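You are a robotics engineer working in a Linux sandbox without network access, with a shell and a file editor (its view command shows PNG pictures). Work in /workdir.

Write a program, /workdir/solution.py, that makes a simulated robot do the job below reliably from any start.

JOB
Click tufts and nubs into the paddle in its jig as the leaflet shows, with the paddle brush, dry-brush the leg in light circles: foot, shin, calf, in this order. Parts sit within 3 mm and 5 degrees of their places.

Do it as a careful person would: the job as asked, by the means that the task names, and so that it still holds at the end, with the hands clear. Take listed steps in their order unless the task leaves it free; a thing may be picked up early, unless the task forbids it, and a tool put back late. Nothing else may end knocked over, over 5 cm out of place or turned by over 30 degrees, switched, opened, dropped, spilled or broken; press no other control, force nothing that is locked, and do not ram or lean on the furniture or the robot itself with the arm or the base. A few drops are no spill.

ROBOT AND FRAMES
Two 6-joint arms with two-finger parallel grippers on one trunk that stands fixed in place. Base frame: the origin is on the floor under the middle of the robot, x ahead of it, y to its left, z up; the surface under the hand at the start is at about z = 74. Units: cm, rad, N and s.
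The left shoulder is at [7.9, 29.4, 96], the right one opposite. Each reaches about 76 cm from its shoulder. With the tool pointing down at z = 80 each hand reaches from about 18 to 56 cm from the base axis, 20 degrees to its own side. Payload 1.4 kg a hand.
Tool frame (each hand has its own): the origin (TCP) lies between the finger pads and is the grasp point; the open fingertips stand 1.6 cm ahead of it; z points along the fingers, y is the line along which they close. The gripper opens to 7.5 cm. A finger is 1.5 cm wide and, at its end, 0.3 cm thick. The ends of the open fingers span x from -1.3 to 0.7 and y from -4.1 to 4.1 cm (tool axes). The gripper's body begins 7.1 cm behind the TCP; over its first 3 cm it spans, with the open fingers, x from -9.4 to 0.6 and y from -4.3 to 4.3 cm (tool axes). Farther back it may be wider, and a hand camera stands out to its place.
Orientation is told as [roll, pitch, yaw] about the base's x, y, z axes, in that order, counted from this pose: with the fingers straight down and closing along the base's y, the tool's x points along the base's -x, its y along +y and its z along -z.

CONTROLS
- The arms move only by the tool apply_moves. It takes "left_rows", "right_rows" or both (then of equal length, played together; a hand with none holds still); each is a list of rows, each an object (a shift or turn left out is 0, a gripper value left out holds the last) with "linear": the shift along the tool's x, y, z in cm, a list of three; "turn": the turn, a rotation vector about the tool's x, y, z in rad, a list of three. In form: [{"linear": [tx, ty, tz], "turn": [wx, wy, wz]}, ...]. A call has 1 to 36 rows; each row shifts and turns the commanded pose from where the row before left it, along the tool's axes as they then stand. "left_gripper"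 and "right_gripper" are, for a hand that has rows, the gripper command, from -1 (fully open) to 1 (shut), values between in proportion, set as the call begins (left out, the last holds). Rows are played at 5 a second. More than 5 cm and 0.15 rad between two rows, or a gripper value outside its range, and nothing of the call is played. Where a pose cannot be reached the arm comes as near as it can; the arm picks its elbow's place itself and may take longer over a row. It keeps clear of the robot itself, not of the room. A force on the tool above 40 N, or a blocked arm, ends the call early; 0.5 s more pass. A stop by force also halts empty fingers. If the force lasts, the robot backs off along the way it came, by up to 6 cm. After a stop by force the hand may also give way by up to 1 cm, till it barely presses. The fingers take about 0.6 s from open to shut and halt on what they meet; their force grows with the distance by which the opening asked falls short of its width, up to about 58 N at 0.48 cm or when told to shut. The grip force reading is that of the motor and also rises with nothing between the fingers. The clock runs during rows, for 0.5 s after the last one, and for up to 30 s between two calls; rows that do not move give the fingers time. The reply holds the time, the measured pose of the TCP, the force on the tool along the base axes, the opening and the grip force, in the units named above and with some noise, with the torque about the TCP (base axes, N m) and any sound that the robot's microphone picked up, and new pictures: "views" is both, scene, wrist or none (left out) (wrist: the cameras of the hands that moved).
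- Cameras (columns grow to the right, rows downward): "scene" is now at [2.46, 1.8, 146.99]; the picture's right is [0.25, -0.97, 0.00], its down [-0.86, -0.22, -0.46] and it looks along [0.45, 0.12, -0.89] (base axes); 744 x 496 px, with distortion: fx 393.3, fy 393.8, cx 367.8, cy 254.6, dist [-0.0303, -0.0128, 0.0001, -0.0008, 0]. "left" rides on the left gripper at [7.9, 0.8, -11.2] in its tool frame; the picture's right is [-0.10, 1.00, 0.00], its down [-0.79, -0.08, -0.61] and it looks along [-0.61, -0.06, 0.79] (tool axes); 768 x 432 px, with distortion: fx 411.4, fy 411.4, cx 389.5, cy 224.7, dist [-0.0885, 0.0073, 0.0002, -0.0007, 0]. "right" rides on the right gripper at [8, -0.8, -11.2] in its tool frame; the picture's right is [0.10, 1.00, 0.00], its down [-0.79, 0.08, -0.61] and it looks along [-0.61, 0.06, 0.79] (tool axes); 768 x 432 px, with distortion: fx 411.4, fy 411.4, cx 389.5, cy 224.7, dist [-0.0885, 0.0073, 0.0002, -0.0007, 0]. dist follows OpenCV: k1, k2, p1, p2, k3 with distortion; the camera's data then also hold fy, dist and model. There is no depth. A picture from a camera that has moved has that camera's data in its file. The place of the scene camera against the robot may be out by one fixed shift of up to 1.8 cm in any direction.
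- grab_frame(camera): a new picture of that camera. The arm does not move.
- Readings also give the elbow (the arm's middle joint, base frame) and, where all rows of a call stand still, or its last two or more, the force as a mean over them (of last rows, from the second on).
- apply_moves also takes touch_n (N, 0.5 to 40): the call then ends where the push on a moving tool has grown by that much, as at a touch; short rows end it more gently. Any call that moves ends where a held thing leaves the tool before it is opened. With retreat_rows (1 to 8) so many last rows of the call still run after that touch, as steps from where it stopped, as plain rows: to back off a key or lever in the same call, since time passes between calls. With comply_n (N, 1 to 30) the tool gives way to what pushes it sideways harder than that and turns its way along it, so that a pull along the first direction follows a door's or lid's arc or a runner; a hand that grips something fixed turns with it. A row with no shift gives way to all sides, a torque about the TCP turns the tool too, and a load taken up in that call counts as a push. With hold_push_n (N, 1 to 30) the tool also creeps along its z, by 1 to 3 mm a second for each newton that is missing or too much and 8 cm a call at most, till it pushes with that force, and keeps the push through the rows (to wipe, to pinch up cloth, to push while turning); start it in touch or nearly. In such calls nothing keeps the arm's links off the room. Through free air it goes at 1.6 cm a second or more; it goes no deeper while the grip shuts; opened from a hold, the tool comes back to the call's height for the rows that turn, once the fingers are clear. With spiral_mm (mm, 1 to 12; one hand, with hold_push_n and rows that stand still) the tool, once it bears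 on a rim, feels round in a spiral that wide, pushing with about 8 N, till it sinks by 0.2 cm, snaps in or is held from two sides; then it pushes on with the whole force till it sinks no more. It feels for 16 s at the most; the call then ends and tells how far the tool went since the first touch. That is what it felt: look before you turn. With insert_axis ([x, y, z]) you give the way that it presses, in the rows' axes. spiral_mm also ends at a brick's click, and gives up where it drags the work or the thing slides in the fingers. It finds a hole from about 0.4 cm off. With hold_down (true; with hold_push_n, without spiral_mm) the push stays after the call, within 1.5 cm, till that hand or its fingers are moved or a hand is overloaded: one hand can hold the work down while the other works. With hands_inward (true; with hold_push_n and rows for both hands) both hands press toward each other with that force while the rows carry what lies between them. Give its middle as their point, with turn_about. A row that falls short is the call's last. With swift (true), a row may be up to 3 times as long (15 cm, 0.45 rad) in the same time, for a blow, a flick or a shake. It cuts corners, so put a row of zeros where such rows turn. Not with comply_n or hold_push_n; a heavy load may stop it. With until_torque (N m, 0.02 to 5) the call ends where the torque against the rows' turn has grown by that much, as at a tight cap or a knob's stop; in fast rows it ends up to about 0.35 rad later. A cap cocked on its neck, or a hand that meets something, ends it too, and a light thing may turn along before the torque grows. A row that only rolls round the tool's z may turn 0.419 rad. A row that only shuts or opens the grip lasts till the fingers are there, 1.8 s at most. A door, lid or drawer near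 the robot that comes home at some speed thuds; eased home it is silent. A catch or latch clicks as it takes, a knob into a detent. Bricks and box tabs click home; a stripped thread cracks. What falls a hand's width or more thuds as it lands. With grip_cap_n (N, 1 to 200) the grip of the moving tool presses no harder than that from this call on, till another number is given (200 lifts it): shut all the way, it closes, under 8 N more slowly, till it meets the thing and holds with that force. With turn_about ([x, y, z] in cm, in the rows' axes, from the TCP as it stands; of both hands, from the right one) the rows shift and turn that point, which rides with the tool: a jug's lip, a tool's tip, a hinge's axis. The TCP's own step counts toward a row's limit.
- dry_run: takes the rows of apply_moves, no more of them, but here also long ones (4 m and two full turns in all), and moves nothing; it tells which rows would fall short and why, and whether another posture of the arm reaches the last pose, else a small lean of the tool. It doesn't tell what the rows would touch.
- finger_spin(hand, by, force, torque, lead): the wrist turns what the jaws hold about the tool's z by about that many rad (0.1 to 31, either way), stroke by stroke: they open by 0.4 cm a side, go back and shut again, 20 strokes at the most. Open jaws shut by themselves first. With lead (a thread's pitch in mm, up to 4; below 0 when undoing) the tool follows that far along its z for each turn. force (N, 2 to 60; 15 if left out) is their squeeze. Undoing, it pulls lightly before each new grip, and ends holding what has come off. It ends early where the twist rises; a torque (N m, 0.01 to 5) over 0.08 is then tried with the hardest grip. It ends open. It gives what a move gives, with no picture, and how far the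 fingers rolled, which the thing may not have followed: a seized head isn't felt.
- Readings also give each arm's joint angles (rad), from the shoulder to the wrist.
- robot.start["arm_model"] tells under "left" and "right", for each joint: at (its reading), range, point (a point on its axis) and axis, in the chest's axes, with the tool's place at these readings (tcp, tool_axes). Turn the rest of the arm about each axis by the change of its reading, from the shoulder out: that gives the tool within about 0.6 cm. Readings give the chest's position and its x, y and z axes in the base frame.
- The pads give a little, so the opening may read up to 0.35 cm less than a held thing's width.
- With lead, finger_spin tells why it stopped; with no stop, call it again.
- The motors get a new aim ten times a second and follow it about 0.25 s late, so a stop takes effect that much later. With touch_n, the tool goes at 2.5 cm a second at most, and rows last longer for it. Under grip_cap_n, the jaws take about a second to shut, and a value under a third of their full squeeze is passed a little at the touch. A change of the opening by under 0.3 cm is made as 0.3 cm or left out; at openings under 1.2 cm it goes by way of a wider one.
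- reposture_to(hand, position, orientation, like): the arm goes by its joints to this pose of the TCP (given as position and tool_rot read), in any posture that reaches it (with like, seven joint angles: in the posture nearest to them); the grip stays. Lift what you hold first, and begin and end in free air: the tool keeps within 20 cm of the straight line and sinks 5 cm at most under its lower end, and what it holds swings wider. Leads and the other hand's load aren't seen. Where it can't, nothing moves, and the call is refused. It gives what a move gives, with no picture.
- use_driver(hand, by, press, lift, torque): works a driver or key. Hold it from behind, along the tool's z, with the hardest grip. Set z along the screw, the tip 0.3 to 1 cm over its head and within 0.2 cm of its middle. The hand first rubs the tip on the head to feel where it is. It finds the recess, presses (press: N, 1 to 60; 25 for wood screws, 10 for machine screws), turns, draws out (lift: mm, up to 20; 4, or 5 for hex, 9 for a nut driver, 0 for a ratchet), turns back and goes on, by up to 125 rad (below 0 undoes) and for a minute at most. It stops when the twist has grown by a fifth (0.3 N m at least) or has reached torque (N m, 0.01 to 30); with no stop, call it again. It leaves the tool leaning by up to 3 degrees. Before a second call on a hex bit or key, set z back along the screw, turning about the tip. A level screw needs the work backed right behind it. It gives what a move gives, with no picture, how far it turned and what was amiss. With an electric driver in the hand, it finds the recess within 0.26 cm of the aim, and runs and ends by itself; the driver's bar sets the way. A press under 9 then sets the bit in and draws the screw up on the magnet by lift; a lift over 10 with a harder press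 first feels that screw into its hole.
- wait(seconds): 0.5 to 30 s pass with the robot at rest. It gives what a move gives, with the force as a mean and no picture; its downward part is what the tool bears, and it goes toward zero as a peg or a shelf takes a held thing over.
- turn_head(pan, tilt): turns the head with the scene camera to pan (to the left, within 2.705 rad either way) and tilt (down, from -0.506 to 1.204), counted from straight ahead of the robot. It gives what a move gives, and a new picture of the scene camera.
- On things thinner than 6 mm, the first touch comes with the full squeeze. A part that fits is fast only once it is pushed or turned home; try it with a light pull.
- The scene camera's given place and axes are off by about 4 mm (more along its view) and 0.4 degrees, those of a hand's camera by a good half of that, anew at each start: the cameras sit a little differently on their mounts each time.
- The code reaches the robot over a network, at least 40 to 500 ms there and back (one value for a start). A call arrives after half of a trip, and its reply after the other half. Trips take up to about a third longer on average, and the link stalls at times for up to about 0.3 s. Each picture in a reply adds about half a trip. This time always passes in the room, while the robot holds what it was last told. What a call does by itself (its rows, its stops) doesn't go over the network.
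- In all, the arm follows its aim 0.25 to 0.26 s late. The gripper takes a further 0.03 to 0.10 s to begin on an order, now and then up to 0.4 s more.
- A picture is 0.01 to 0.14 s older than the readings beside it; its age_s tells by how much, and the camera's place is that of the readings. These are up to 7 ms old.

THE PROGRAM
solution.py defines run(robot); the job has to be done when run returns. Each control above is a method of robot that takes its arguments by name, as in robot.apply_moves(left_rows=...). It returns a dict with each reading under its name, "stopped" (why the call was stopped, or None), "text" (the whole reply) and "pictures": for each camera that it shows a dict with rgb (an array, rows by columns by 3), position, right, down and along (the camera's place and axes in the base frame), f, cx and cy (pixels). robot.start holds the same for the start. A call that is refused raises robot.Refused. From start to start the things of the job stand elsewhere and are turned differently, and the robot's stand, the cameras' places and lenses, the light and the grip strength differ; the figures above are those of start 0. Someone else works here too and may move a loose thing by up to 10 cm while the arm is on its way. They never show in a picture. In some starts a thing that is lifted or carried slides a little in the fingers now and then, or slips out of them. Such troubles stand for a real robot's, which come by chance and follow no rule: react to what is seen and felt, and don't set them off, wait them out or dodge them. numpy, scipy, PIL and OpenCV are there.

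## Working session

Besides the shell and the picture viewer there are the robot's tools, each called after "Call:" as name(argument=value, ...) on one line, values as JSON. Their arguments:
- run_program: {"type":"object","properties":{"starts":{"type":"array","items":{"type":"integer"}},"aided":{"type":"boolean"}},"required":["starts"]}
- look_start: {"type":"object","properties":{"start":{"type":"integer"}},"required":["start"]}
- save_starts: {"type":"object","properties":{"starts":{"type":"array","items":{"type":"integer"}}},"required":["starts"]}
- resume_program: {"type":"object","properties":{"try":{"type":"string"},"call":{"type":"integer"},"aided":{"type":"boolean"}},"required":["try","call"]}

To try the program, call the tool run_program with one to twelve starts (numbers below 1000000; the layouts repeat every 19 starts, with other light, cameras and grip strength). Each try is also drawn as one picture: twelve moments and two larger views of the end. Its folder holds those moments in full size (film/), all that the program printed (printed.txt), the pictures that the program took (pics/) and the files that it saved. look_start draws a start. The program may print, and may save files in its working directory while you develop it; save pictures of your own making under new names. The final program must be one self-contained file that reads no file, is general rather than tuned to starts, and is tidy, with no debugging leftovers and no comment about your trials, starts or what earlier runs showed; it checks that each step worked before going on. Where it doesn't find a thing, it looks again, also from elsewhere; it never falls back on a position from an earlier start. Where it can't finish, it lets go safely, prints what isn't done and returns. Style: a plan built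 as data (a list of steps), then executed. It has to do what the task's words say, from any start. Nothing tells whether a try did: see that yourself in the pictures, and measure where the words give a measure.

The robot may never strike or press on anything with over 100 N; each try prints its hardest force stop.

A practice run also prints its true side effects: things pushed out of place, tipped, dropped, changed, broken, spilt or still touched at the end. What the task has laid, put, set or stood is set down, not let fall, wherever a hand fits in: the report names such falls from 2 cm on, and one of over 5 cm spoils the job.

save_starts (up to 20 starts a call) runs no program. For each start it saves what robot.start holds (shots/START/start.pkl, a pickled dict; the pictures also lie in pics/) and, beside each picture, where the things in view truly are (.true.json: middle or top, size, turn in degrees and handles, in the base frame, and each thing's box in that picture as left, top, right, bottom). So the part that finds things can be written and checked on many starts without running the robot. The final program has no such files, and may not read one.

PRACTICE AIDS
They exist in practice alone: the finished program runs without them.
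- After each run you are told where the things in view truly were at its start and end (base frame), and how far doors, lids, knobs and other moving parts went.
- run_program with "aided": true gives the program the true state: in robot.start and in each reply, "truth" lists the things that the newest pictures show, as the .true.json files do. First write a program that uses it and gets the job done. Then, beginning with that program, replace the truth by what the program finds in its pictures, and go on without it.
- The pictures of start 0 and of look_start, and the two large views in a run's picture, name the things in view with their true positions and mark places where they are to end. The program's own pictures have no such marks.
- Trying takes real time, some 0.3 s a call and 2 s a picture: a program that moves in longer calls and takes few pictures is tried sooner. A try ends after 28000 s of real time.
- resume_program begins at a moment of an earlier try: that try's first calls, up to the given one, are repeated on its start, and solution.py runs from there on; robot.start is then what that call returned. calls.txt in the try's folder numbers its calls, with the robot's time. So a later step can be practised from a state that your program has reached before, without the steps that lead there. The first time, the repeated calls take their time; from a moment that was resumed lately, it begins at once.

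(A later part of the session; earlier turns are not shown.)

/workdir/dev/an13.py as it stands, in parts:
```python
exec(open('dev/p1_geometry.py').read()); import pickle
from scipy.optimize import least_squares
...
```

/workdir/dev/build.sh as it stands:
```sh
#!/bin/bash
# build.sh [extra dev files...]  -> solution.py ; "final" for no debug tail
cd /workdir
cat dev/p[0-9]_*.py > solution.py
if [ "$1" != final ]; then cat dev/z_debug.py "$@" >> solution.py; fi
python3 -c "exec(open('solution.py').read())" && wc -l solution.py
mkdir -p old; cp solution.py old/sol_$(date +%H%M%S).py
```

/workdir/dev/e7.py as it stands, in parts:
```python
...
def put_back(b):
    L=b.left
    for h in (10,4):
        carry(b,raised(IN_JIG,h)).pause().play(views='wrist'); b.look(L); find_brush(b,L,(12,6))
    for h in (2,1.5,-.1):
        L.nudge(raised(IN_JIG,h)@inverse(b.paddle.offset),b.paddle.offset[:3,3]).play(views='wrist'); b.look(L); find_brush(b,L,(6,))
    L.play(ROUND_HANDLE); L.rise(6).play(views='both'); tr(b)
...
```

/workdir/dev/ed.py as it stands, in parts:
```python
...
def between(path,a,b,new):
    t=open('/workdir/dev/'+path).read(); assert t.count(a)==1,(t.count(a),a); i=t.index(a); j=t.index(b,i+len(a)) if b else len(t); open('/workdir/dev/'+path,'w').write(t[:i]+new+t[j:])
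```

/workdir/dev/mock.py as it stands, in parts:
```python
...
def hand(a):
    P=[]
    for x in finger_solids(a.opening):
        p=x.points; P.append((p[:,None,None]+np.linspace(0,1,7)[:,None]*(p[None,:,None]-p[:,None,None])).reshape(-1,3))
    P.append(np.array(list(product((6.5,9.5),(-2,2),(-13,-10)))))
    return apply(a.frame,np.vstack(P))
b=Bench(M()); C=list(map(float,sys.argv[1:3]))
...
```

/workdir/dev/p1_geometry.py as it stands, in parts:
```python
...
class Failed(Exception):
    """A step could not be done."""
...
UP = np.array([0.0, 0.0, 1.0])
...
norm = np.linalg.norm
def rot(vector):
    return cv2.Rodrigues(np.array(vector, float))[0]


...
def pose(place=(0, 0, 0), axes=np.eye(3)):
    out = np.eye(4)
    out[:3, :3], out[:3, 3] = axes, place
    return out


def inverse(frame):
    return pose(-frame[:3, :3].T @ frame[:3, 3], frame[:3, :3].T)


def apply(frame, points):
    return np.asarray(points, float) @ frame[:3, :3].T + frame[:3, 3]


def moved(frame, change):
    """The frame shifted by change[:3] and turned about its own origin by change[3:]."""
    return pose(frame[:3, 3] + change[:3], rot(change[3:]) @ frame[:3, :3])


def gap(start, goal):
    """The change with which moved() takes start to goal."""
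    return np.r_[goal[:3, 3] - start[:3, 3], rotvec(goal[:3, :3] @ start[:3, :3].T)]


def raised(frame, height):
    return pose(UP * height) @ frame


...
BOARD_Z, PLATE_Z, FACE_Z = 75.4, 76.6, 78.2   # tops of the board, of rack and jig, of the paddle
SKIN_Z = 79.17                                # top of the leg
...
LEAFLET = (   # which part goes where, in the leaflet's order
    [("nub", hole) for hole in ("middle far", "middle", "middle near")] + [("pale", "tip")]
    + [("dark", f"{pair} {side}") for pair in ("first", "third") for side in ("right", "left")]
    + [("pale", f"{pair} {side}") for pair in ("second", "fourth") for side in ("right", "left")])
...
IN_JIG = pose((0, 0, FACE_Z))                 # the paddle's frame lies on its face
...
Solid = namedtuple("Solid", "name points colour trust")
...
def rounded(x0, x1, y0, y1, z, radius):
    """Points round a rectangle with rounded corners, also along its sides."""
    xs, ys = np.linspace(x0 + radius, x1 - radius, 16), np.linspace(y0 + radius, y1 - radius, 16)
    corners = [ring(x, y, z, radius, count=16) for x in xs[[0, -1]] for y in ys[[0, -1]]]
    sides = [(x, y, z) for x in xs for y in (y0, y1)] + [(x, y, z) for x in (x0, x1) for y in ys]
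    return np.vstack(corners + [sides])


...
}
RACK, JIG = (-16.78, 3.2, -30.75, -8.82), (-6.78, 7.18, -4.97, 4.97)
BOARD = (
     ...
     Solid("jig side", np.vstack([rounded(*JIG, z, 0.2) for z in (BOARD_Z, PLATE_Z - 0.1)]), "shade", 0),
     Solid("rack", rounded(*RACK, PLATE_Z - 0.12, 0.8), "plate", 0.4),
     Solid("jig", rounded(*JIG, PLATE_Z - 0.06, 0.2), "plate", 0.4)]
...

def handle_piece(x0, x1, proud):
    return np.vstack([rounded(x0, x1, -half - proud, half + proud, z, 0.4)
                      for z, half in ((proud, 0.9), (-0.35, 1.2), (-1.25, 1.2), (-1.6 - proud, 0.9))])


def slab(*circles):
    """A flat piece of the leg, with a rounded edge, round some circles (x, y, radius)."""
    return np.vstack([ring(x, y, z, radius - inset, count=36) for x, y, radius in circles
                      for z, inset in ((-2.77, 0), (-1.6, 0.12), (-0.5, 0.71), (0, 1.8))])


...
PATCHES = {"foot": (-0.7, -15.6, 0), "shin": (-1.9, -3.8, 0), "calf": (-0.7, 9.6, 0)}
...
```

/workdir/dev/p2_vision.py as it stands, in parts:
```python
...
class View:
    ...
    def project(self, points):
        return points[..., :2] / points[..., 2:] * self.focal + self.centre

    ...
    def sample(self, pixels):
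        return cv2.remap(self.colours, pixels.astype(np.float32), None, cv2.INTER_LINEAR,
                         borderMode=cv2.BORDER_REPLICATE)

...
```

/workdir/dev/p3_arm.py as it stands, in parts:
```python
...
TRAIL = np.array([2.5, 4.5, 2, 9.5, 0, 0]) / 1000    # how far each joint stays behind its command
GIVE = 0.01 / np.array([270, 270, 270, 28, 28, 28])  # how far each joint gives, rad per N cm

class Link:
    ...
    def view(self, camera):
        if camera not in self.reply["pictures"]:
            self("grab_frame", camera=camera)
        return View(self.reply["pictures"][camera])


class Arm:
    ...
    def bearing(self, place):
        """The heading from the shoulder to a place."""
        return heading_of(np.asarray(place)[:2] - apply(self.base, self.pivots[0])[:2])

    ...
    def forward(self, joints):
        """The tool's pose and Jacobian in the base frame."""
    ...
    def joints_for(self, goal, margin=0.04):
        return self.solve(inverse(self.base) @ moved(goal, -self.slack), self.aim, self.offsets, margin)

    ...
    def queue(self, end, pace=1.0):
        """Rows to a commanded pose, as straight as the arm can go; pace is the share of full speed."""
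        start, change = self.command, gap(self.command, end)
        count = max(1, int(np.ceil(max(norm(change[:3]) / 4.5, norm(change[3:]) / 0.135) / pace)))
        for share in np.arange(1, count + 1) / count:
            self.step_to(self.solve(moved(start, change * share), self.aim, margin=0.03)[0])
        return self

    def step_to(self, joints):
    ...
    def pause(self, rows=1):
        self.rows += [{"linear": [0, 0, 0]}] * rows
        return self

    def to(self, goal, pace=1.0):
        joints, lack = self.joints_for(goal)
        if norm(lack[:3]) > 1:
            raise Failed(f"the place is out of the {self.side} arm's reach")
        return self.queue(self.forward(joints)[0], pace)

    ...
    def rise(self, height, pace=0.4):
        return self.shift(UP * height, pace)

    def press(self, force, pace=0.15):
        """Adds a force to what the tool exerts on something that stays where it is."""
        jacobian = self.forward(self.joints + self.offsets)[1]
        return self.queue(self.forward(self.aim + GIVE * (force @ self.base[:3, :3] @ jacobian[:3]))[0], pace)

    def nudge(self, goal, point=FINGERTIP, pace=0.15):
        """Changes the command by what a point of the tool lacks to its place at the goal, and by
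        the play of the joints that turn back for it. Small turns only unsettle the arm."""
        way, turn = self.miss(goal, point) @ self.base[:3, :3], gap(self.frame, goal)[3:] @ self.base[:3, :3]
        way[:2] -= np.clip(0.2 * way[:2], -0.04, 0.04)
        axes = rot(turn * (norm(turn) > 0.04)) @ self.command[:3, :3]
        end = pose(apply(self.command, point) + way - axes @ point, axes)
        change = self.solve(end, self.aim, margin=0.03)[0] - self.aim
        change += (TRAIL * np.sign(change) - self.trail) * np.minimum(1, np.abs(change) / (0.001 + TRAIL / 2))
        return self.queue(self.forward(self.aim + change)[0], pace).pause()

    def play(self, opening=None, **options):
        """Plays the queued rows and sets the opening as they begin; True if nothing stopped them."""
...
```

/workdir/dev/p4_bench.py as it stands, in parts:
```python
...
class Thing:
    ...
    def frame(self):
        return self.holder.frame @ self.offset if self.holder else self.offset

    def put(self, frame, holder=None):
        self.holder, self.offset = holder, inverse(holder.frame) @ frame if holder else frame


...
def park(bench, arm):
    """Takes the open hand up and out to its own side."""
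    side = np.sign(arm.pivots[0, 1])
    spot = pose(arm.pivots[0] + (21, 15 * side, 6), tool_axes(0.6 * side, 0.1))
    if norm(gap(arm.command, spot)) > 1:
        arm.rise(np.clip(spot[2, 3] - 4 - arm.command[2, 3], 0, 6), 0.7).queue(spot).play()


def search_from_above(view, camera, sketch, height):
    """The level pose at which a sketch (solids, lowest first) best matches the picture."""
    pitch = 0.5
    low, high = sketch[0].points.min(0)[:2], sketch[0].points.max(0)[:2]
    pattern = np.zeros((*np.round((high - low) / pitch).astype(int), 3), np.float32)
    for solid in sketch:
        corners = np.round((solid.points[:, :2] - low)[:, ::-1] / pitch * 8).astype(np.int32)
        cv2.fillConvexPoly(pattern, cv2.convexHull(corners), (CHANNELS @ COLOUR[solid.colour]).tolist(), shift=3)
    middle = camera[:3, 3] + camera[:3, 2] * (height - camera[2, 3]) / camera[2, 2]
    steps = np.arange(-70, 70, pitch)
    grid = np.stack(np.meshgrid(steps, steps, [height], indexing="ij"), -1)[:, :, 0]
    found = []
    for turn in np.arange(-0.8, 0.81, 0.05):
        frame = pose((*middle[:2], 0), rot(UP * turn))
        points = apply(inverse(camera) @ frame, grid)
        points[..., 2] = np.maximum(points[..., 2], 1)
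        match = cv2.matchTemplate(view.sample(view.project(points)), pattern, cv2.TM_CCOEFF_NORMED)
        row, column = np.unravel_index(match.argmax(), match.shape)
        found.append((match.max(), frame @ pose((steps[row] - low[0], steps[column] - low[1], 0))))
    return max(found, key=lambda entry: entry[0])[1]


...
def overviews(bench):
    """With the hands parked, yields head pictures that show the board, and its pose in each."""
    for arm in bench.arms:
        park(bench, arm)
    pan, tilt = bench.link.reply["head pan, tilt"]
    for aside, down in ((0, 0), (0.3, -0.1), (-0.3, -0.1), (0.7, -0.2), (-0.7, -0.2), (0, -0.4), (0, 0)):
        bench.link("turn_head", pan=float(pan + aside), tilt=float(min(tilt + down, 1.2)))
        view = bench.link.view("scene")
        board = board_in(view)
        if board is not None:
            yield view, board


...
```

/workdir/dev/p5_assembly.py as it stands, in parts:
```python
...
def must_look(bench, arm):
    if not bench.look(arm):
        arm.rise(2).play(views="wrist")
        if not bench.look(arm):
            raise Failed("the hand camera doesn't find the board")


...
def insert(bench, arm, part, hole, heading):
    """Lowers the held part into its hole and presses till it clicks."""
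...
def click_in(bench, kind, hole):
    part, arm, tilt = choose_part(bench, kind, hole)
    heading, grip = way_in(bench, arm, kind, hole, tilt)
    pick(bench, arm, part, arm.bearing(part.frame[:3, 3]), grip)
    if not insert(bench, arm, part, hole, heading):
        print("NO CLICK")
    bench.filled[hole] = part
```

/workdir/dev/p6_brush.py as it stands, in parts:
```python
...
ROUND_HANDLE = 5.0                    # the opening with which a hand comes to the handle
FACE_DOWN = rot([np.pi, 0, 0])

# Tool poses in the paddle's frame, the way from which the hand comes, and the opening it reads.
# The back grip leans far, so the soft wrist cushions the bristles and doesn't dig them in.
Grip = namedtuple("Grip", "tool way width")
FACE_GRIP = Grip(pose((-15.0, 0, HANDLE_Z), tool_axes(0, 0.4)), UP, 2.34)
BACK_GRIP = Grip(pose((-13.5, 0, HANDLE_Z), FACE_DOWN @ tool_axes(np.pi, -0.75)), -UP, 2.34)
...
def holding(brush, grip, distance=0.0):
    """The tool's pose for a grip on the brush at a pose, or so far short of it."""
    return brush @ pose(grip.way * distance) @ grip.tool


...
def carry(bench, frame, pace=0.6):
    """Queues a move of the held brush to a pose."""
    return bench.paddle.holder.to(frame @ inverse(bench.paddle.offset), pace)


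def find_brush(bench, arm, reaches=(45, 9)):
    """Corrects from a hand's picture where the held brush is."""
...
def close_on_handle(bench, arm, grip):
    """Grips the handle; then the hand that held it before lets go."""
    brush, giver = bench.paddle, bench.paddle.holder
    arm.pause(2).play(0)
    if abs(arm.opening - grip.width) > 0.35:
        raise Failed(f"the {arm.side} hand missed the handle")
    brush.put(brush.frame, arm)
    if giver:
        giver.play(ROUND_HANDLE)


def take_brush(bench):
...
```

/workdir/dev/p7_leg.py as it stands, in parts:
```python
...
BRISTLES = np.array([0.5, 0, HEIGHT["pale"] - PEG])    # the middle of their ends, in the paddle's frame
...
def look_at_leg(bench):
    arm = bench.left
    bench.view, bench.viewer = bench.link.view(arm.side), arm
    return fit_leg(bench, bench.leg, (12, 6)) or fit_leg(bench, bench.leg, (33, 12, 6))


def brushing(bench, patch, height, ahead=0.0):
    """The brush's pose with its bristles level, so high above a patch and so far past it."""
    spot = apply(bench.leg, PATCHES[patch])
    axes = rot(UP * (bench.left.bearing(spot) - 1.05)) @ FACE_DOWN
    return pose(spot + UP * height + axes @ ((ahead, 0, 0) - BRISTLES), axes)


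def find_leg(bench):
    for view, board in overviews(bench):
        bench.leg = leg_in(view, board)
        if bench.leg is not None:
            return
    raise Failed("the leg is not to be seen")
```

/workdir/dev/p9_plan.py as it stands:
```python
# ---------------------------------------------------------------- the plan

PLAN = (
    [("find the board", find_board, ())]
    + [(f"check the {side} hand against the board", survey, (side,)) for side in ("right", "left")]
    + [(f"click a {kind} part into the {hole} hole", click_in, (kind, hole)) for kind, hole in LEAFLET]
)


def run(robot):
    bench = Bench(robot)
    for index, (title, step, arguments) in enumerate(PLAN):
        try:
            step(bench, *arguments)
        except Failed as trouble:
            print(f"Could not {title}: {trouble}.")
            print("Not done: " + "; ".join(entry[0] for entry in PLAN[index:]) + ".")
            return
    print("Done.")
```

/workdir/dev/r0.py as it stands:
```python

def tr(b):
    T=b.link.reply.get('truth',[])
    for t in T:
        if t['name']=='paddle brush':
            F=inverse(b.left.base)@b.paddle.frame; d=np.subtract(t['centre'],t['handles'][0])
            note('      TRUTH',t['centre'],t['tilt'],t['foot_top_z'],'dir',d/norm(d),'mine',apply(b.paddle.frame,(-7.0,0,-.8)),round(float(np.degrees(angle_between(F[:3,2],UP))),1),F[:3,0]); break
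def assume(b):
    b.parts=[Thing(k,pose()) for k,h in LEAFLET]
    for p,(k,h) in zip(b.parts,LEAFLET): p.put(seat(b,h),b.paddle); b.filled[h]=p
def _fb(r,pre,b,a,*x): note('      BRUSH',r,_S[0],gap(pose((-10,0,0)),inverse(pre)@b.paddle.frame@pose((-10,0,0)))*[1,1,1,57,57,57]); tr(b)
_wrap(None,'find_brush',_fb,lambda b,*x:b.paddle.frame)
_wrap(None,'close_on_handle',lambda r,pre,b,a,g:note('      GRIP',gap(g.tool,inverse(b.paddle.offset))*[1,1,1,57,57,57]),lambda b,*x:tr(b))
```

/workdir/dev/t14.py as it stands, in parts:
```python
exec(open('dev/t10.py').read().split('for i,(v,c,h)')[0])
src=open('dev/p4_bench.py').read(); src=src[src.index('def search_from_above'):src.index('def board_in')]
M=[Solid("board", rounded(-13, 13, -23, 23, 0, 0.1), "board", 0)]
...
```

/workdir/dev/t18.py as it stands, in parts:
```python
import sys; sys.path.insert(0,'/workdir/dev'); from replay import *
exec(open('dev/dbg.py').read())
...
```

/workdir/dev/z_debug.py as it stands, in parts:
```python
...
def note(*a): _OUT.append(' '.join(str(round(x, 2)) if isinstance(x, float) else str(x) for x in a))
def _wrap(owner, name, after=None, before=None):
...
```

View /workdir/v/a.png

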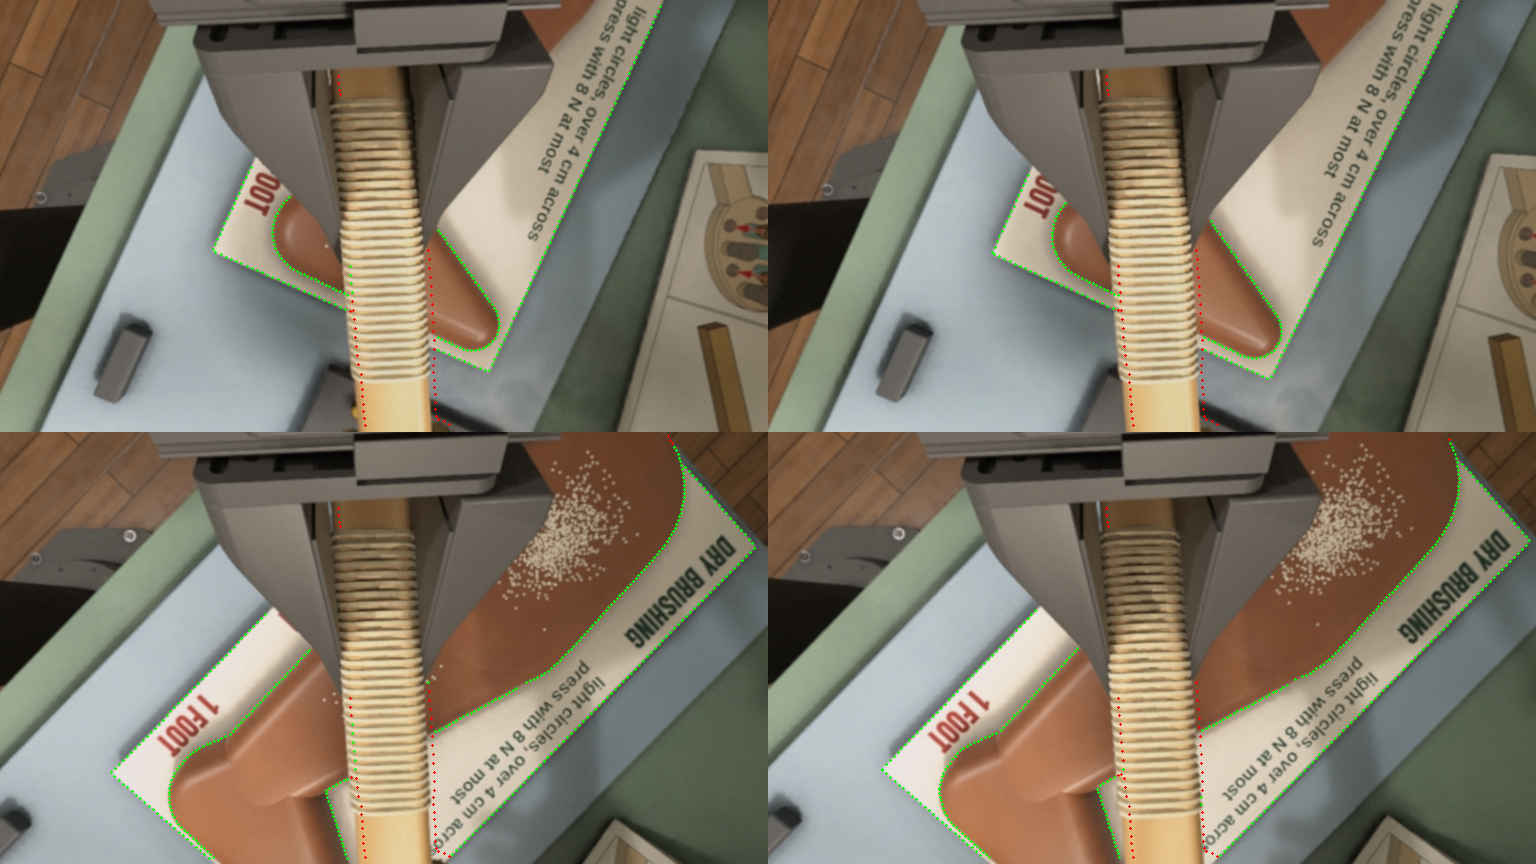

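```bash
cd /workdir && cat > /tmp/e.py <<'EOF'
import sys; sys.path.insert(0,'/workdir/dev'); from ed import *
sub('p3_arm.py','GIVE = 0.01 / np.array([270, 270, 270, 28, 28, 28])','GIVE = 0.01 / np.array([270, 270, 270, 28, 20, 20])')
between('p3_arm.py','    def press(self','    def nudge(','''    def strain(self, force, point=(0, 0, 0)):
        """How far the joints give when a point of the tool exerts a force."""
        tool, jacobian = self.forward(self.joints + self.offsets)
        force = force @ self.base[:3, :3]
        return GIVE * (np.r_[force, np.cross(tool[:3, :3] @ point, force)] @ jacobian)

    def press(self, force, pace=0.15):
        """Adds a force to what the tool exerts on something that stays where it is."""
        return self.queue(self.forward(self.aim + self.strain(force))[0], pace)

''')
sub('p1_geometry.py','''     Solid("rack", rounded(*RACK''','''     Solid("rest", np.vstack([rounded(*REST, z, 0.15) for z in (BOARD_Z, PLATE_Z - 0.05)]), "shade", 0.3),
     Solid("rack", rounded(*RACK''')
sub('p1_geometry.py','RACK, JIG = (-16.78, 3.2, -30.75, -8.82), (-6.78, 7.18, -4.97, 4.97)','RACK, JIG, REST = (-16.78, 3.2, -30.75, -8.82), (-6.78, 7.18, -4.97, 4.97), (-19.85, -18.35, -2.25, 2.25)')
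between('p1_geometry.py','def handle_piece','def slab','''def handle_piece(x0, x1, proud):
    """A length of the handle; bare wood has a rounded end, the cord stands proud of it."""
    return np.vstack([rounded(x0 + inset * (not proud), x1, inset - 1.2 - proud, 1.2 + proud - inset, z, 0.4)
                      for z, inset in ((proud, 0.3), (-0.35, 0), (-1.25, 0), (-1.6 - proud, 0.3))])


''')
sub('p6_brush.py','''    brush.put(brush.frame, arm)
    if giver:''','''    along_pads = gap(pose(), inverse(arm.frame) @ holding(brush.frame, grip)) * (1, 0, 1, 0, 1, 0)
    brush.put(arm.frame @ moved(pose(), along_pads) @ inverse(grip.tool), arm)
    if giver:''')
open('/workdir/dev/p6_brush.py','a').write('''def put_back(bench):
    """Lays the brush into its jig. Low down it hides the jig, so the last bit goes by the readings."""
    arm, brush = bench.left, bench.paddle
    for attempt in range(3):
        if attempt:
            take_brush(bench)
        for height in (10, 4):
            carry(bench, raised(IN_JIG, height)).pause().play(views="wrist")
            must_look(bench, arm)
            find_brush(bench, arm, (21, 6))
        for height in (1.5, -0.1):
            arm.nudge(raised(IN_JIG, height) @ inverse(brush.offset), brush.offset[:3, 3]).play()
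        arm.play(ROUND_HANDLE)
        brush.put(IN_JIG)
        arm.rise(5).to(holding(IN_JIG @ pose((9, 0, 0)), FACE_GRIP, 11), 0.7).pause().play(views="wrist")
        must_look(bench, arm)
        if find_brush(bench, arm, (21, 6)) and norm(gap(IN_JIG, brush.frame)[:3]) < 0.55:
            return
    raise Failed("the brush doesn't lie flat in its jig")


''')
between('p7_leg.py','def brushing(','def find_leg','''def flaky(bench, patch):
    """Whether the newest hand picture shows flakes on a patch."""
    steps = np.arange(-1.2, 1.3, 0.2)
    grid = np.stack(np.meshgrid(steps, steps, [0]), -1)[:, :, 0] + PATCHES[patch]
    light = bench.view.sample(bench.view.project(apply(inverse(bench.viewer.camera) @ bench.leg, grid)))[..., 0]
    return np.percentile(np.abs(np.diff(light)), 85) / light.mean()


def brushing(bench, patch, height, aside=(0, 0)):
    """The brush's pose with its bristles level, so high above a patch and so far beside it."""
    spot = apply(bench.leg, PATCHES[patch])
    axes = rot(UP * (bench.left.bearing(spot) - 1.05)) @ FACE_DOWN
    return pose(spot + UP * height + axes @ ((*aside, 0) - BRISTLES), axes)


''')
open('/workdir/dev/p7_leg.py','a').write('''def inspect(bench, patch):
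    """Holds the brush aside to look at a patch; True if it is flaky."""
    for attempt in range(3):
        if attempt:
            find_leg(bench)
        carry(bench, brushing(bench, patch, 7 + 2 * attempt, (10, 6))).pause().play(views="wrist")
        if look_at_leg(bench):
            return flaky(bench, patch) > 0.1
    raise Failed("the hand camera doesn't find the leg")


def touch_skin(bench, start, sag):
    """Lowers the brush till the skin holds it back, and so learns how it is pitched in the hand."""
    arm, brush = bench.left, bench.paddle
    for height in np.arange(2.0, -4.1, -0.5):
        arm.step_to(arm.joints_for(raised(start, height) @ inverse(brush.offset))[0] + sag)
        arm.pause().play()
        reached = apply(brush.frame, BRISTLES)[2] - SKIN_Z
        if reached - height > 0.45:
            lever = np.cross(arm.frame[:3, 1], apply(brush.frame, BRISTLES) - arm.frame[:3, 3])[2]
            brush.offset = pose(axes=rot([0, -reached / lever, 0])) @ brush.offset
            return
    raise Failed("the bristles don't meet the skin")


def brush_patch(bench, patch):
    """Brushes a patch in circles till its flakes are gone."""
    arm, brush = bench.left, bench.paddle

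    def on_circle(angle, height=0.0):
        return pose(rot(UP * angle)[:, 0] * CIRCLE / 2) @ brushing(bench, patch, height)

    inspect(bench, patch)
    for force in LIGHT_FORCES:
        carry(bench, on_circle(0, 5)).pause()
        carry(bench, on_circle(0, 3), 0.3).pause().play(views="wrist")
        if not look_at_leg(bench):
            arm.rise(4)
            inspect(bench, patch)
            continue
        sag = arm.aim - arm.joints
        touch_skin(bench, on_circle(0), sag)
        for angle in np.linspace(0, 8 * np.pi, 72):
            push = force * (0.5 * rot(UP * angle)[:, 1] - UP)
            arm.step_to(arm.joints_for(on_circle(angle) @ inverse(brush.offset))[0] + sag
                        + arm.strain(push, apply(brush.offset, BRISTLES)))
        arm.play()
        arm.rise(5)
        if not inspect(bench, patch):
            return
    raise Failed("the flakes don't come off")


''')
sub('p7_leg.py','''in the paddle's frame
''','''in the paddle's frame
CIRCLE = 5.6                                           # the label asks for over 4 cm across
LIGHT_FORCES = (2.5, 3.0, 3.0, 3.5, 3.5)               # round after round; the label allows 8 N
''')
sub('p5_assembly.py','''    if not insert(bench, arm, part, hole, heading):
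        print("NO CLICK")
''','''    if not insert(bench, arm, part, hole, heading):
        raise Failed("the part doesn't click home")
''')
between('p9_plan.py','PLAN = (','def run','''PLAN = (
    [("find the board", find_board, ())]
    + [(f"check the {side} hand against the board", survey, (side,)) for side in ("right", "left")]
    + [(f"click a {kind} part into the {hole} hole", click_in, (kind, hole)) for kind, hole in LEAFLET]
    + [("find the leg", find_leg, ()),
       ("take the brush", take_brush, ()),
       ("turn the bristles down", turn_over, (FACE_GRIP, BACK_GRIP))]
    + [(f"brush the {patch}", brush_patch, (patch,)) for patch in ("foot", "shin", "calf")]
    + [("turn the bristles up", turn_over, (BACK_GRIP, FACE_GRIP)),
       ("put the brush back", put_back, ()),
       ("take the hands away", clear_hands, ())]
)


''')
sub('p4_bench.py','''def search_from_above(''','''def clear_hands(bench):
    for arm in bench.arms:
        park(bench, arm)


def search_from_above(''')
sub('p4_bench.py','''    for arm in bench.arms:
        park(bench, arm)
    pan, tilt''','''    clear_hands(bench)
    pan, tilt''')
EOF
python3 /tmp/e.py; tail -c 300 dev/p6_brush.py; grep -n "def find_leg" -B3 -A9 dev/p7_leg.py; grep -n "def put_back" -B5 dev/p6_brush.py
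```

```text
   arm.rise(5).to(holding(IN_JIG @ pose((9, 0, 0)), FACE_GRIP, 11), 0.7).pause().play(views="wrist")
        must_look(bench, arm)
        if find_brush(bench, arm, (21, 6)) and norm(gap(IN_JIG, brush.frame)[:3]) < 0.55:
            return
    raise Failed("the brush doesn't lie flat in its jig")


40-    return pose(spot + UP * height + axes @ ((*aside, 0) - BRISTLES), axes)
41-
42-
43:def find_leg(bench):
44-    for view, board in overviews(bench):
45-        bench.leg = leg_in(view, board)
46-        if bench.leg is not None:
47-            return
48-    raise Failed("the leg is not to be seen")
49-
50-
51-def inspect(bench, patch):
52-    """Holds the brush aside to look at a patch; True if it is flaky."""
95-    close_on_handle(bench, left, new)
96-    right.to(holding(brush.frame, NECK_GRIP, 5), 0.4).to(holding(brush.frame, NECK_GRIP, 16)).play()
97-    park(bench, right)
98-
99-
100:def put_back(bench):
```

```bash
cd /workdir && cat > dev/e8.py <<'EOF'

def _fl(r,pre,b,p): note('      FLAKY',p,float(r)*100,[round(float(_flaky(b,q))*100,1) for q in PATCHES]); tr(b)
_flaky=flaky
_wrap(None,'flaky',_fl)
_wrap(None,'touch_skin',lambda r,pre,b,s,sag:(note('      TOUCH pitch',np.degrees(gap(pre,b.paddle.offset)[4]),'total',gap(BACK_GRIP.tool,inverse(b.paddle.offset))*[1,1,1,57,57,57],'sag',np.round(sag*1000)),tr(b)),lambda b,*x:b.paddle.offset)
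EOF
cat > dev/e9.py <<'EOF'

PLAN=PLAN[:1]+[('assume',assume,())]+PLAN[1:3]+PLAN[15:]
EOF
dev/build.sh dev/r0.py dev/e8.py dev/e9.py; for c in "46.4 15.3" "56.4 20.3" "56.4 5.3" "51.4 25.3"; do echo == $c; python3 dev/mock.py $c "
import builtins
must_look=lambda *a:1; flaky=lambda *a:0; touch_skin=lambda *a:0
_p=print; print=lambda *a:0
take_brush(b); turn_over(b,FACE_GRIP,BACK_GRIP)
print=_p
for p in PATCHES: brush_patch(b,p)
turn_over(b,BACK_GRIP,FACE_GRIP); put_back(b)
" | cut -c1-140 | awk 'NR<=16 || NR>=26'; done
```

```text
1301 solution.py
== 46.4 15.3
  left rows 7 low 96.4 xmax -3.6 margin 0.18 hands 19.0 brush-other 99.0 [-0.62 0.02 1.79 1.23 1.57 -0.02]
  right rows 9 low 96.4 xmax -5.9 margin 0.16 hands 43.7 brush-other 99.0 [-0.62 0.02 1.80 1.23 1.57 -0.02]
  left rows 34 low 84.7 xmax 2.2 margin 0.60 hands 48.7 brush-other 43.9 [-0.58 0.07 2.44 0.73 0.83 1.44]
  left rows 9 low 82.2 xmax -0.4 margin 0.55 hands 69.2 brush-other 56.7 [-0.82 0.56 1.97 0.92 0.87 1.12]
  left rows 36 low 77.8 xmax -0.7 margin 0.61 hands 76.3 brush-other 65.1 [-0.81 0.63 2.01 0.78 0.90 1.14]
  left rows 36 low 77.8 xmax -0.7 margin 0.62 hands 76.3 brush-other 65.1 [-0.82 0.64 1.99 0.80 0.91 1.12]
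  left rows 9 low 79.6 xmax -0.7 margin 0.57 hands 66.8 brush-other 54.2 [-0.58 0.07 2.44 0.73 0.83 1.44]
  left rows 6 low 86.2 xmax -0.3 margin 0.61 hands 68.5 brush-other 56.7 [-0.93 0.08 2.42 0.72 0.82 1.45]
  left rows 9 low 82.2 xmax -0.5 margin 0.59 hands 77.5 brush-other 69.4 [-1.15 0.54 2.00 0.88 0.86 1.16]
  left rows 36 low 77.8 xmax -1.3 margin 0.62 hands 83.8 brush-other 76.5 [-1.15 0.61 2.05 0.74 0.89 1.17]
  left rows 36 low 77.8 xmax -1.3 margin 0.62 hands 83.8 brush-other 76.5 [-1.15 0.62 2.02 0.76 0.90 1.16]
  left rows 9 low 79.7 xmax -0.3 margin 0.60 hands 75.3 brush-other 67.2 [-0.93 0.08 2.42 0.72 0.82 1.45]
  left rows 6 low 86.2 xmax 4.6 margin 0.41 hands 77.5 brush-other 70.3 [-1.09 0.26 2.20 0.63 0.82 1.65]
  left rows 8 low 82.2 xmax 3.6 margin 0.50 hands 88.9 brush-other 85.1 [-1.31 0.64 1.82 0.83 0.83 1.36]
  left rows 36 low 77.7 xmax 0.4 margin 0.63 hands 93.1 brush-other 89.8 [-1.31 0.70 1.87 0.71 0.87 1.37]
  left rows 36 low 77.7 xmax 0.4 margin 0.63 hands 93.1 brush-other 89.8 [-1.31 0.71 1.84 0.73 0.87 1.36]
  left rows 1 low 99.0 xmax -12.3 margin 0.39 hands 7.5 brush-other 4.3 [0.31 -0.31 1.98 1.14 1.24 -0.18]
  left rows 5 low 99.0 xmax -3.9 margin 0.42 hands 2.3 brush-other 1.9 [0.40 0.05 1.63 1.10 1.26 -0.10]
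  left rows 4 low 96.3 xmax -4.1 margin 0.49 hands 1.2 brush-other 1.2 [0.43 0.03 1.80 0.93 1.27 -0.07]
  left rows 2 low 96.7 xmax -4.5 margin 0.60 hands 2.0 brush-other 0.1 [0.43 0.03 1.80 0.93 1.27 -0.07]
  right rows 1 low 94.7 xmax -3.8 margin 0.47 hands 1.4 brush-other 1.6 [0.91 0.26 2.30 -0.74 1.51 -1.59]
  right rows 6 low 95.1 xmax -4.7 margin 0.29 hands 2.4 brush-other 1.7 [0.86 -0.51 2.76 -0.43 1.46 -1.60]
  right rows 24 low 96.4 xmax -10.3 margin 0.26 hands 12.3 brush-other 11.9 [-0.62 0.02 1.80 1.23 1.57 -0.02]
  left rows 10 low 86.0 xmax 6.6 margin 0.66 hands 48.8 brush-other 44.6 [0.57 -0.01 2.26 0.54 1.79 0.53]
  left rows 4 low 80.0 xmax 6.2 margin 0.66 hands 51.1 brush-other 56.2 [0.57 0.14 2.39 0.26 1.79 0.53]
  left rows 5 low 77.5 xmax 6.2 margin 0.62 hands 52.5 brush-other 57.6 [0.57 0.22 2.43 0.14 1.79 0.53]
  left rows 4 low 75.9 xmax 6.2 margin 0.61 hands 53.3 brush-other 58.4 [0.57 0.28 2.45 0.07 1.79 0.53]
  left rows 1 low 75.9 xmax 6.2 margin 0.61 hands 52.4 brush-other 58.8 [0.57 0.28 2.45 0.07 1.79 0.53]
  left rows 8 low 77.5 xmax -0.3 margin 0.62 hands 50.8 brush-other 99.0 [0.43 0.27 1.91 0.59 1.73 0.40]
== 56.4 20.3
  left rows 7 low 96.4 xmax -13.6 margin 0.18 hands 19.0 brush-other 99.0 [-0.62 0.02 1.79 1.23 1.57 -0.02]
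  right rows 9 low 96.4 xmax -15.9 margin 0.16 hands 43.7 brush-other 99.0 [-0.62 0.02 1.80 1.23 1.57 -0.02]
  left rows 35 low 84.8 xmax -2.2 margin 0.37 hands 48.9 brush-other 45.3 [-0.52 0.32 2.12 0.62 0.82 1.69]
  left rows 9 low 82.2 xmax -0.2 margin 0.44 hands 75.2 brush-other 64.5 [-0.75 0.73 1.65 0.89 0.83 1.38]
  left rows 36 low 77.7 xmax -0.5 margin 0.62 hands 81.6 brush-other 72.0 [-0.74 0.79 1.69 0.78 0.87 1.40]
  left rows 36 low 77.7 xmax -0.5 margin 0.62 hands 81.6 brush-other 72.1 [-0.75 0.80 1.67 0.80 0.87 1.38]
  left rows 9 low 79.4 xmax -0.5 margin 0.37 hands 72.8 brush-other 62.2 [-0.52 0.32 2.12 0.62 0.82 1.69]
  left rows 5 low 86.2 xmax 0.1 margin 0.34 hands 75.0 brush-other 65.3 [-0.77 0.36 2.06 0.62 0.83 1.72]
  left rows 9 low 82.2 xmax -0.1 margin 0.41 hands 83.9 brush-other 76.8 [-0.98 0.74 1.63 0.87 0.83 1.43]
  left rows 36 low 77.6 xmax -1.2 margin 0.61 hands 89.5 brush-other 83.0 [-0.98 0.79 1.68 0.76 0.86 1.44]
  left rows 36 low 77.6 xmax -1.2 margin 0.61 hands 89.5 brush-other 83.1 [-0.99 0.81 1.65 0.78 0.86 1.43]
  left rows 9 low 79.5 xmax 0.1 margin 0.34 hands 81.8 brush-other 74.7 [-0.77 0.36 2.06 0.62 0.83 1.72]
  left rows 6 low 86.2 xmax 4.2 margin 0.24 hands 84.2 brush-other 77.8 [-0.93 0.57 1.75 0.66 0.84 1.82]
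  left rows 8 low 82.2 xmax 3.3 margin 0.31 hands 95.5 brush-other 92.0 [-1.12 0.91 1.30 0.93 0.82 1.56]
  left rows 36 low 77.5 xmax 0.3 margin 0.48 hands 99.0 brush-other 96.2 [-1.12 0.95 1.36 0.82 0.86 1.57]
  left rows 36 low 77.5 xmax 0.3 margin 0.48 hands 99.0 brush-other 96.2 [-1.12 0.97 1.33 0.84 0.86 1.57]
  left rows 1 low 99.0 xmax -22.3 margin 0.39 hands 7.5 brush-other 4.3 [0.31 -0.31 1.98 1.14 1.24 -0.18]
  left rows 5 low 99.0 xmax -13.9 margin 0.42 hands 2.3 brush-other 1.9 [0.40 0.05 1.63 1.10 1.26 -0.10]
  left rows 4 low 96.3 xmax -14.1 margin 0.49 hands 1.2 brush-other 1.2 [0.43 0.03 1.80 0.93 1.27 -0.07]
  left rows 2 low 96.7 xmax -14.5 margin 0.60 hands 2.0 brush-other 0.1 [0.43 0.03 1.80 0.93 1.27 -0.07]
  right rows 1 low 94.7 xmax -13.8 margin 0.47 hands 1.4 brush-other 1.6 [0.91 0.26 2.30 -0.74 1.51 -1.59]
  right rows 6 low 95.1 xmax -14.7 margin 0.29 hands 2.4 brush-other 1.7 [0.86 -0.51 2.76 -0.43 1.46 -1.60]
  right rows 24 low 96.4 xmax -20.3 margin 0.26 hands 12.3 brush-other 11.9 [-0.62 0.02 1.80 1.23 1.57 -0.02]
  left rows 10 low 86.0 xmax 6.2 margin 0.65 hands 49.6 brush-other 45.5 [0.29 0.24 1.99 0.52 1.68 0.26]
  left rows 4 low 80.0 xmax 6.2 margin 0.95 hands 57.6 brush-other 62.0 [0.29 0.36 2.10 0.28 1.68 0.26]
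  left rows 5 low 77.5 xmax 6.2 margin 0.92 hands 58.6 brush-other 63.5 [0.29 0.42 2.13 0.19 1.68 0.26]
  left rows 4 low 75.9 xmax 6.2 margin 0.90 hands 59.2 brush-other 64.3 [0.29 0.47 2.15 0.13 1.68 0.26]
  left rows 1 low 75.9 xmax 6.2 margin 0.90 hands 58.4 brush-other 64.7 [0.29 0.47 2.15 0.13 1.68 0.26]
  left rows 8 low 77.5 xmax -0.3 margin 0.85 hands 57.1 brush-other 99.0 [0.23 0.55 1.51 0.69 1.66 0.21]
== 56.4 5.3
  left rows 7 low 96.4 xmax -13.6 margin 0.18 hands 19.0 brush-other 99.0 [-0.62 0.02 1.79 1.23 1.57 -0.02]
  right rows 9 low 96.4 xmax -15.9 margin 0.16 hands 43.7 brush-other 99.0 [-0.62 0.02 1.80 1.23 1.57 -0.02]
  left rows 32 low 84.6 xmax -6.2 margin 0.34 hands 48.6 brush-other 41.0 [-0.16 0.36 2.07 0.62 0.83 1.72]
  left rows 9 low 82.2 xmax -0.7 margin 0.42 hands 63.7 brush-other 49.5 [-0.40 0.78 1.55 0.94 0.83 1.38]
  left rows 36 low 77.6 xmax -0.9 margin 0.61 hands 70.5 brush-other 58.2 [-0.39 0.84 1.59 0.82 0.87 1.40]
  left rows 36 low 77.6 xmax -0.9 margin 0.61 hands 70.4 brush-other 58.2 [-0.41 0.85 1.57 0.84 0.87 1.38]
  left rows 9 low 79.3 xmax -0.9 margin 0.34 hands 61.2 brush-other 47.0 [-0.16 0.36 2.07 0.62 0.83 1.72]
  left rows 5 low 86.2 xmax -4.4 margin 0.35 hands 63.5 brush-other 49.8 [-0.46 0.29 2.17 0.62 0.82 1.67]
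  left rows 9 low 82.2 xmax -1.6 margin 0.47 hands 72.4 brush-other 60.8 [-0.70 0.71 1.69 0.90 0.83 1.35]
  left rows 36 low 77.7 xmax -1.8 margin 0.63 hands 79.1 brush-other 68.7 [-0.69 0.76 1.74 0.78 0.87 1.36]
  left rows 36 low 77.7 xmax -1.8 margin 0.63 hands 79.1 brush-other 68.7 [-0.70 0.78 1.71 0.80 0.87 1.35]
  left rows 9 low 79.4 xmax -1.8 margin 0.39 hands 70.0 brush-other 58.4 [-0.46 0.29 2.17 0.62 0.82 1.67]
  left rows 6 low 86.2 xmax 0.8 margin 0.33 hands 72.2 brush-other 61.3 [-0.72 0.38 2.04 0.62 0.83 1.73]
  left rows 9 low 82.2 xmax 0.7 margin 0.40 hands 83.0 brush-other 75.4 [-0.93 0.76 1.59 0.88 0.83 1.44]
  left rows 36 low 77.6 xmax -0.1 margin 0.60 hands 88.7 brush-other 81.8 [-0.93 0.81 1.64 0.77 0.86 1.45]
  left rows 36 low 77.6 xmax -0.1 margin 0.60 hands 88.7 brush-other 81.8 [-0.94 0.83 1.61 0.79 0.86 1.44]
  left rows 1 low 99.0 xmax -22.3 margin 0.39 hands 7.5 brush-other 4.3 [0.31 -0.31 1.98 1.14 1.24 -0.18]
  left rows 5 low 99.0 xmax -13.9 margin 0.42 hands 2.3 brush-other 1.9 [0.40 0.05 1.63 1.10 1.26 -0.10]
  left rows 4 low 96.3 xmax -14.1 margin 0.49 hands 1.2 brush-other 1.2 [0.43 0.03 1.80 0.93 1.27 -0.07]
  left rows 2 low 96.7 xmax -14.5 margin 0.60 hands 2.0 brush-other 0.1 [0.43 0.03 1.80 0.93 1.27 -0.07]
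  right rows 1 low 94.7 xmax -13.8 margin 0.47 hands 1.4 brush-other 1.6 [0.91 0.26 2.30 -0.74 1.51 -1.59]
  right rows 6 low 95.1 xmax -14.7 margin 0.29 hands 2.4 brush-other 1.7 [0.86 -0.51 2.76 -0.43 1.46 -1.60]
  right rows 24 low 96.4 xmax -20.3 margin 0.26 hands 12.3 brush-other 11.9 [-0.62 0.02 1.80 1.23 1.57 -0.02]
  left rows 10 low 86.0 xmax 6.2 margin 0.66 hands 42.7 brush-other 44.0 [0.65 0.50 1.62 0.69 1.81 0.60]
  left rows 4 low 80.0 xmax 6.2 margin 0.92 hands 43.1 brush-other 48.0 [0.65 0.59 1.74 0.48 1.81 0.60]
  left rows 5 low 77.5 xmax 6.2 margin 1.07 hands 44.4 brush-other 49.7 [0.65 0.64 1.77 0.40 1.81 0.60]
  left rows 4 low 75.9 xmax 6.2 margin 1.15 hands 45.2 brush-other 50.5 [0.65 0.67 1.78 0.35 1.81 0.60]
  left rows 1 low 75.9 xmax 6.2 margin 1.18 hands 44.6 brush-other 50.8 [0.65 0.67 1.78 0.35 1.81 0.60]
  left rows 8 low 77.5 xmax -0.3 margin 0.63 hands 42.8 brush-other 99.0 [0.53 0.80 1.08 0.90 1.77 0.50]
== 51.4 25.3
  left rows 7 low 96.4 xmax -8.6 margin 0.18 hands 19.0 brush-other 99.0 [-0.62 0.02 1.79 1.23 1.57 -0.02]
  right rows 9 low 96.4 xmax -10.9 margin 0.16 hands 43.7 brush-other 99.0 [-0.62 0.02 1.80 1.23 1.57 -0.02]
  left rows 36 low 84.9 xmax -0.4 margin 0.45 hands 48.9 brush-other 45.4 [-0.72 0.22 2.26 0.64 0.82 1.61]
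  left rows 9 low 82.2 xmax 0.0 margin 0.53 hands 77.6 brush-other 68.5 [-0.95 0.64 1.82 0.87 0.84 1.30]
  left rows 36 low 77.7 xmax -0.2 margin 0.63 hands 83.9 brush-other 75.7 [-0.95 0.70 1.87 0.74 0.87 1.31]
  left rows 36 low 77.7 xmax -0.2 margin 0.63 hands 83.9 brush-other 75.7 [-0.95 0.71 1.84 0.76 0.88 1.30]
  left rows 9 low 79.5 xmax -0.2 margin 0.45 hands 75.3 brush-other 66.3 [-0.72 0.22 2.26 0.64 0.82 1.61]
  left rows 5 low 86.2 xmax 2.0 margin 0.38 hands 77.6 brush-other 69.5 [-0.96 0.30 2.15 0.62 0.82 1.67]
  left rows 9 low 82.2 xmax 1.5 margin 0.45 hands 86.6 brush-other 81.4 [-1.17 0.67 1.75 0.85 0.83 1.38]
  left rows 36 low 77.7 xmax -1.0 margin 0.63 hands 91.7 brush-other 87.0 [-1.17 0.73 1.80 0.73 0.86 1.40]
  left rows 36 low 77.7 xmax -1.0 margin 0.63 hands 91.7 brush-other 87.0 [-1.17 0.75 1.77 0.74 0.87 1.39]
  left rows 9 low 79.5 xmax 2.0 margin 0.38 hands 84.6 brush-other 79.5 [-0.96 0.30 2.15 0.62 0.82 1.67]
  left rows 6 low 86.2 xmax 5.6 margin 0.25 hands 87.0 brush-other 82.5 [-1.08 0.54 1.79 0.65 0.83 1.81]
  left rows 8 low 82.2 xmax 4.4 margin 0.32 hands 98.0 brush-other 96.6 [-1.27 0.87 1.38 0.90 0.82 1.55]
  left rows 36 low 77.6 xmax 0.4 margin 0.50 hands 99.0 brush-other 99.0 [-1.27 0.92 1.44 0.79 0.86 1.56]
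  left rows 36 low 77.6 xmax 0.4 margin 0.50 hands 99.0 brush-other 99.0 [-1.27 0.93 1.40 0.81 0.86 1.56]Traceback (most recent call last):
  File "/workdir/dev/mock.py", line 34, in <module>
    exec(sys.argv[3])
    ~~~~^^^^^^^^^^^^^
  File "<string>", line 8, in <module>
  File "<string>", line 1058, in turn_over
  File "<string>", line 1008, in carry
  File "<string>", line 513, in to
Failed: the place is out of the left arm's reach
```

```bash
cd /workdir && cat > /tmp/e.py <<'EOF'
import sys; sys.path.insert(0,'/workdir/dev'); from ed import *
sub('p7_leg.py','''def inspect(bench''','''def hold_over_foot(bench):
    """The way between the leg and the hands' meeting place leads through here."""
    carry(bench, brushing(bench, "foot", 14, (5, 0)), 0.8).play()


def inspect(bench''')
sub('p9_plan.py','''(FACE_GRIP, BACK_GRIP))]''','''(FACE_GRIP, BACK_GRIP)),
       ("bring the brush to the leg", hold_over_foot, ())]''')
sub('p9_plan.py','''    + [("turn the bristles up"''','''    + [("take the brush from the leg", hold_over_foot, ()),
       ("turn the bristles up"''')
EOF
python3 /tmp/e.py; dev/build.sh dev/r0.py dev/e8.py dev/e9.py; for c in "46.4 15.3" "46.4 20.3" "56.4 20.3" "56.4 5.3" "51.4 25.3"; do echo == $c; python3 dev/mock.py $c "
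must_look=lambda *a:1; flaky=lambda *a:0; touch_skin=lambda *a:0
_p=print; print=lambda *a:0
take_brush(b); turn_over(b,FACE_GRIP,BACK_GRIP)
print=_p; hold_over_foot(b); print=lambda *a:0
for p in PATCHES: brush_patch(b,p)
print=_p; hold_over_foot(b);turn_over(b,BACK_GRIP,FACE_GRIP); put_back(b)
" | cut -c1-140 | sed -n 3,5p; done
```

```text
1308 solution.py
== 46.4 15.3
  left rows 25 low 85.3 xmax 2.3 margin 0.34 hands 49.2 brush-other 45.4 [-0.73 0.21 1.96 1.20 0.85 1.24]
  left rows 7 low 87.2 xmax 4.1 margin 0.34 hands 74.2 brush-other 60.6 [-0.73 0.21 1.96 1.20 0.85 1.24]
  left rows 36 low 85.3 xmax 2.4 margin 0.03 hands 48.1 brush-other 45.1 [0.42 0.23 1.40 0.94 1.26 -0.01]
== 46.4 20.3
  left rows 26 low 85.3 xmax 2.2 margin 0.34 hands 49.3 brush-other 45.5 [-0.88 0.21 1.96 1.19 0.85 1.24]
  left rows 6 low 87.4 xmax 5.0 margin 0.34 hands 78.0 brush-other 66.3 [-0.88 0.21 1.96 1.19 0.85 1.24]
  left rows 36 low 85.5 xmax 2.3 margin 0.03 hands 49.0 brush-other 45.4 [0.39 0.21 1.43 0.95 1.24 0.04]
== 56.4 20.3
  left rows 26 low 85.3 xmax -0.2 margin 0.42 hands 49.4 brush-other 45.6 [-0.67 0.45 1.63 1.12 0.82 1.49]
  left rows 5 low 87.6 xmax 3.5 margin 0.32 hands 80.4 brush-other 68.8 [-0.67 0.45 1.63 1.12 0.82 1.49]
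  left rows 36 low 85.5 xmax -0.2 margin 0.11 hands 49.1 brush-other 45.4 [0.39 0.22 1.41 0.95 1.24 0.03]
== 56.4 5.3
  left rows 23 low 85.3 xmax -2.2 margin 0.42 hands 49.0 brush-other 43.8 [-0.30 0.48 1.58 1.12 0.82 1.52]
  left rows 6 low 87.4 xmax 0.4 margin 0.37 hands 68.0 brush-other 53.1 [-0.30 0.48 1.58 1.12 0.82 1.52]
  left rows 35 low 85.3 xmax -2.2 margin 0.11 hands 48.1 brush-other 43.1 [0.42 0.23 1.40 0.95 1.26 -0.01]
== 51.4 25.3
  left rows 27 low 85.3 xmax 0.6 margin 0.40 hands 49.4 brush-other 45.6 [-0.87 0.34 1.79 1.13 0.83 1.40]
  left rows 5 low 87.6 xmax 4.9 margin 0.35 hands 82.9 brush-other 73.0 [-0.87 0.34 1.79 1.13 0.83 1.40]
  left rows 36 low 85.8 xmax 0.6 margin 0.10 hands 50.1 brush-other 45.7 [0.35 0.19 1.45 0.95 1.21 0.08]
```

Call:
resume_program(try="009_start34", call=181, aided=true)

```text
start 34: the program ran to its end; ended at 667 s after 89 calls; force stops 0; side effects: none; picture: runs/015_start34/film.png
truly, at the start (base frame, cm): massage nub middle [37.0, -7.2, 77.2], turned -90.0 degrees; massage nub middle [44.5, -12.7, 77.2], turned -90.0 degrees; massage nub middle [52.0, 3.8, 77.2], turned -90.0 degrees; pale bristle tuft middle [37.0, 3.8, 77.5], turned -90.0 degrees; dark bristle tuft middle [44.5, -1.7, 77.5], turned -90.0 degrees; pale bristle tuft middle [52.0, -12.7, 77.5], turned -90.0 degrees; dark bristle tuft middle [37.0, -12.7, 77.5], turned -90.0 degrees; pale bristle tuft middle [44.5, -7.2, 77.5], turned -90.0 degrees; dark bristle tuft middle [52.0, -7.2, 77.5], turned -90.0 degrees; pale bristle tuft middle [52.0, -1.7, 77.5], turned -90.0 degrees; dark bristle tuft middle [37.0, -1.7, 77.5], turned -90.0 degrees; pale bristle tuft middle [44.5, 3.8, 77.5], turned -90.0 degrees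; paddle brush middle [44.3, 15.3, 77.4], turned -90.0 degrees; practice leg middle [44.5, 44.3, 77.3], turned -90.0 degrees; purple face cloth middle [35.3, -36.5, 76.8], its own corners [[37.5, -25.3, 74.3], [41.1, -37.0, 74.5], [31.8, -48.0, 74.3], [41.6, -34.8, 78.6]], 21% lying open; brush work board middle [44.5, 23.8, 75.7], turned -90.0 degrees
truly, at the end (base frame, cm): massage nub middle [53.7, 15.2, 78.8], turned -56.0 degrees; massage nub middle [51.5, 15.2, 78.8], turned -52.0 degrees; massage nub middle [49.3, 15.2, 78.8], turned -64.0 degrees; pale bristle tuft middle [56.4, 15.2, 79.1], turned -64.0 degrees; dark bristle tuft middle [50.4, 12.7, 79.1], turned -70.0 degrees; pale bristle tuft middle [48.2, 16.9, 79.1], turned -62.0 degrees; dark bristle tuft middle [55.1, 17.0, 79.1], turned -71.0 degrees; pale bristle tuft middle [52.8, 17.7, 79.1], turned -59.0 degrees; dark bristle tuft middle [50.4, 17.7, 79.1], turned -65.0 degrees; pale bristle tuft middle [48.2, 13.4, 79.1], turned -41.0 degrees; dark bristle tuft middle [55.1, 13.3, 79.1], turned -21.0 degrees; pale bristle tuft middle [52.8, 12.6, 79.1], turned -47.0 degrees; paddle brush middle [44.5, 15.2, 77.4], turned -90.0 degrees; practice leg middle [44.5, 44.3, 77.3], turned -90.0 degrees; purple face cloth middle [35.3, -36.5, 76.8], its own corners [[37.5, -25.3, 74.3], [41.1, -37.0, 74.5], [31.8, -48.0, 74.3], [41.6, -34.8, 78.6]], 21% lying open; rose soap pack middle [32.5, -59.5, 75.4], turned -87.0 degrees
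Done.
```

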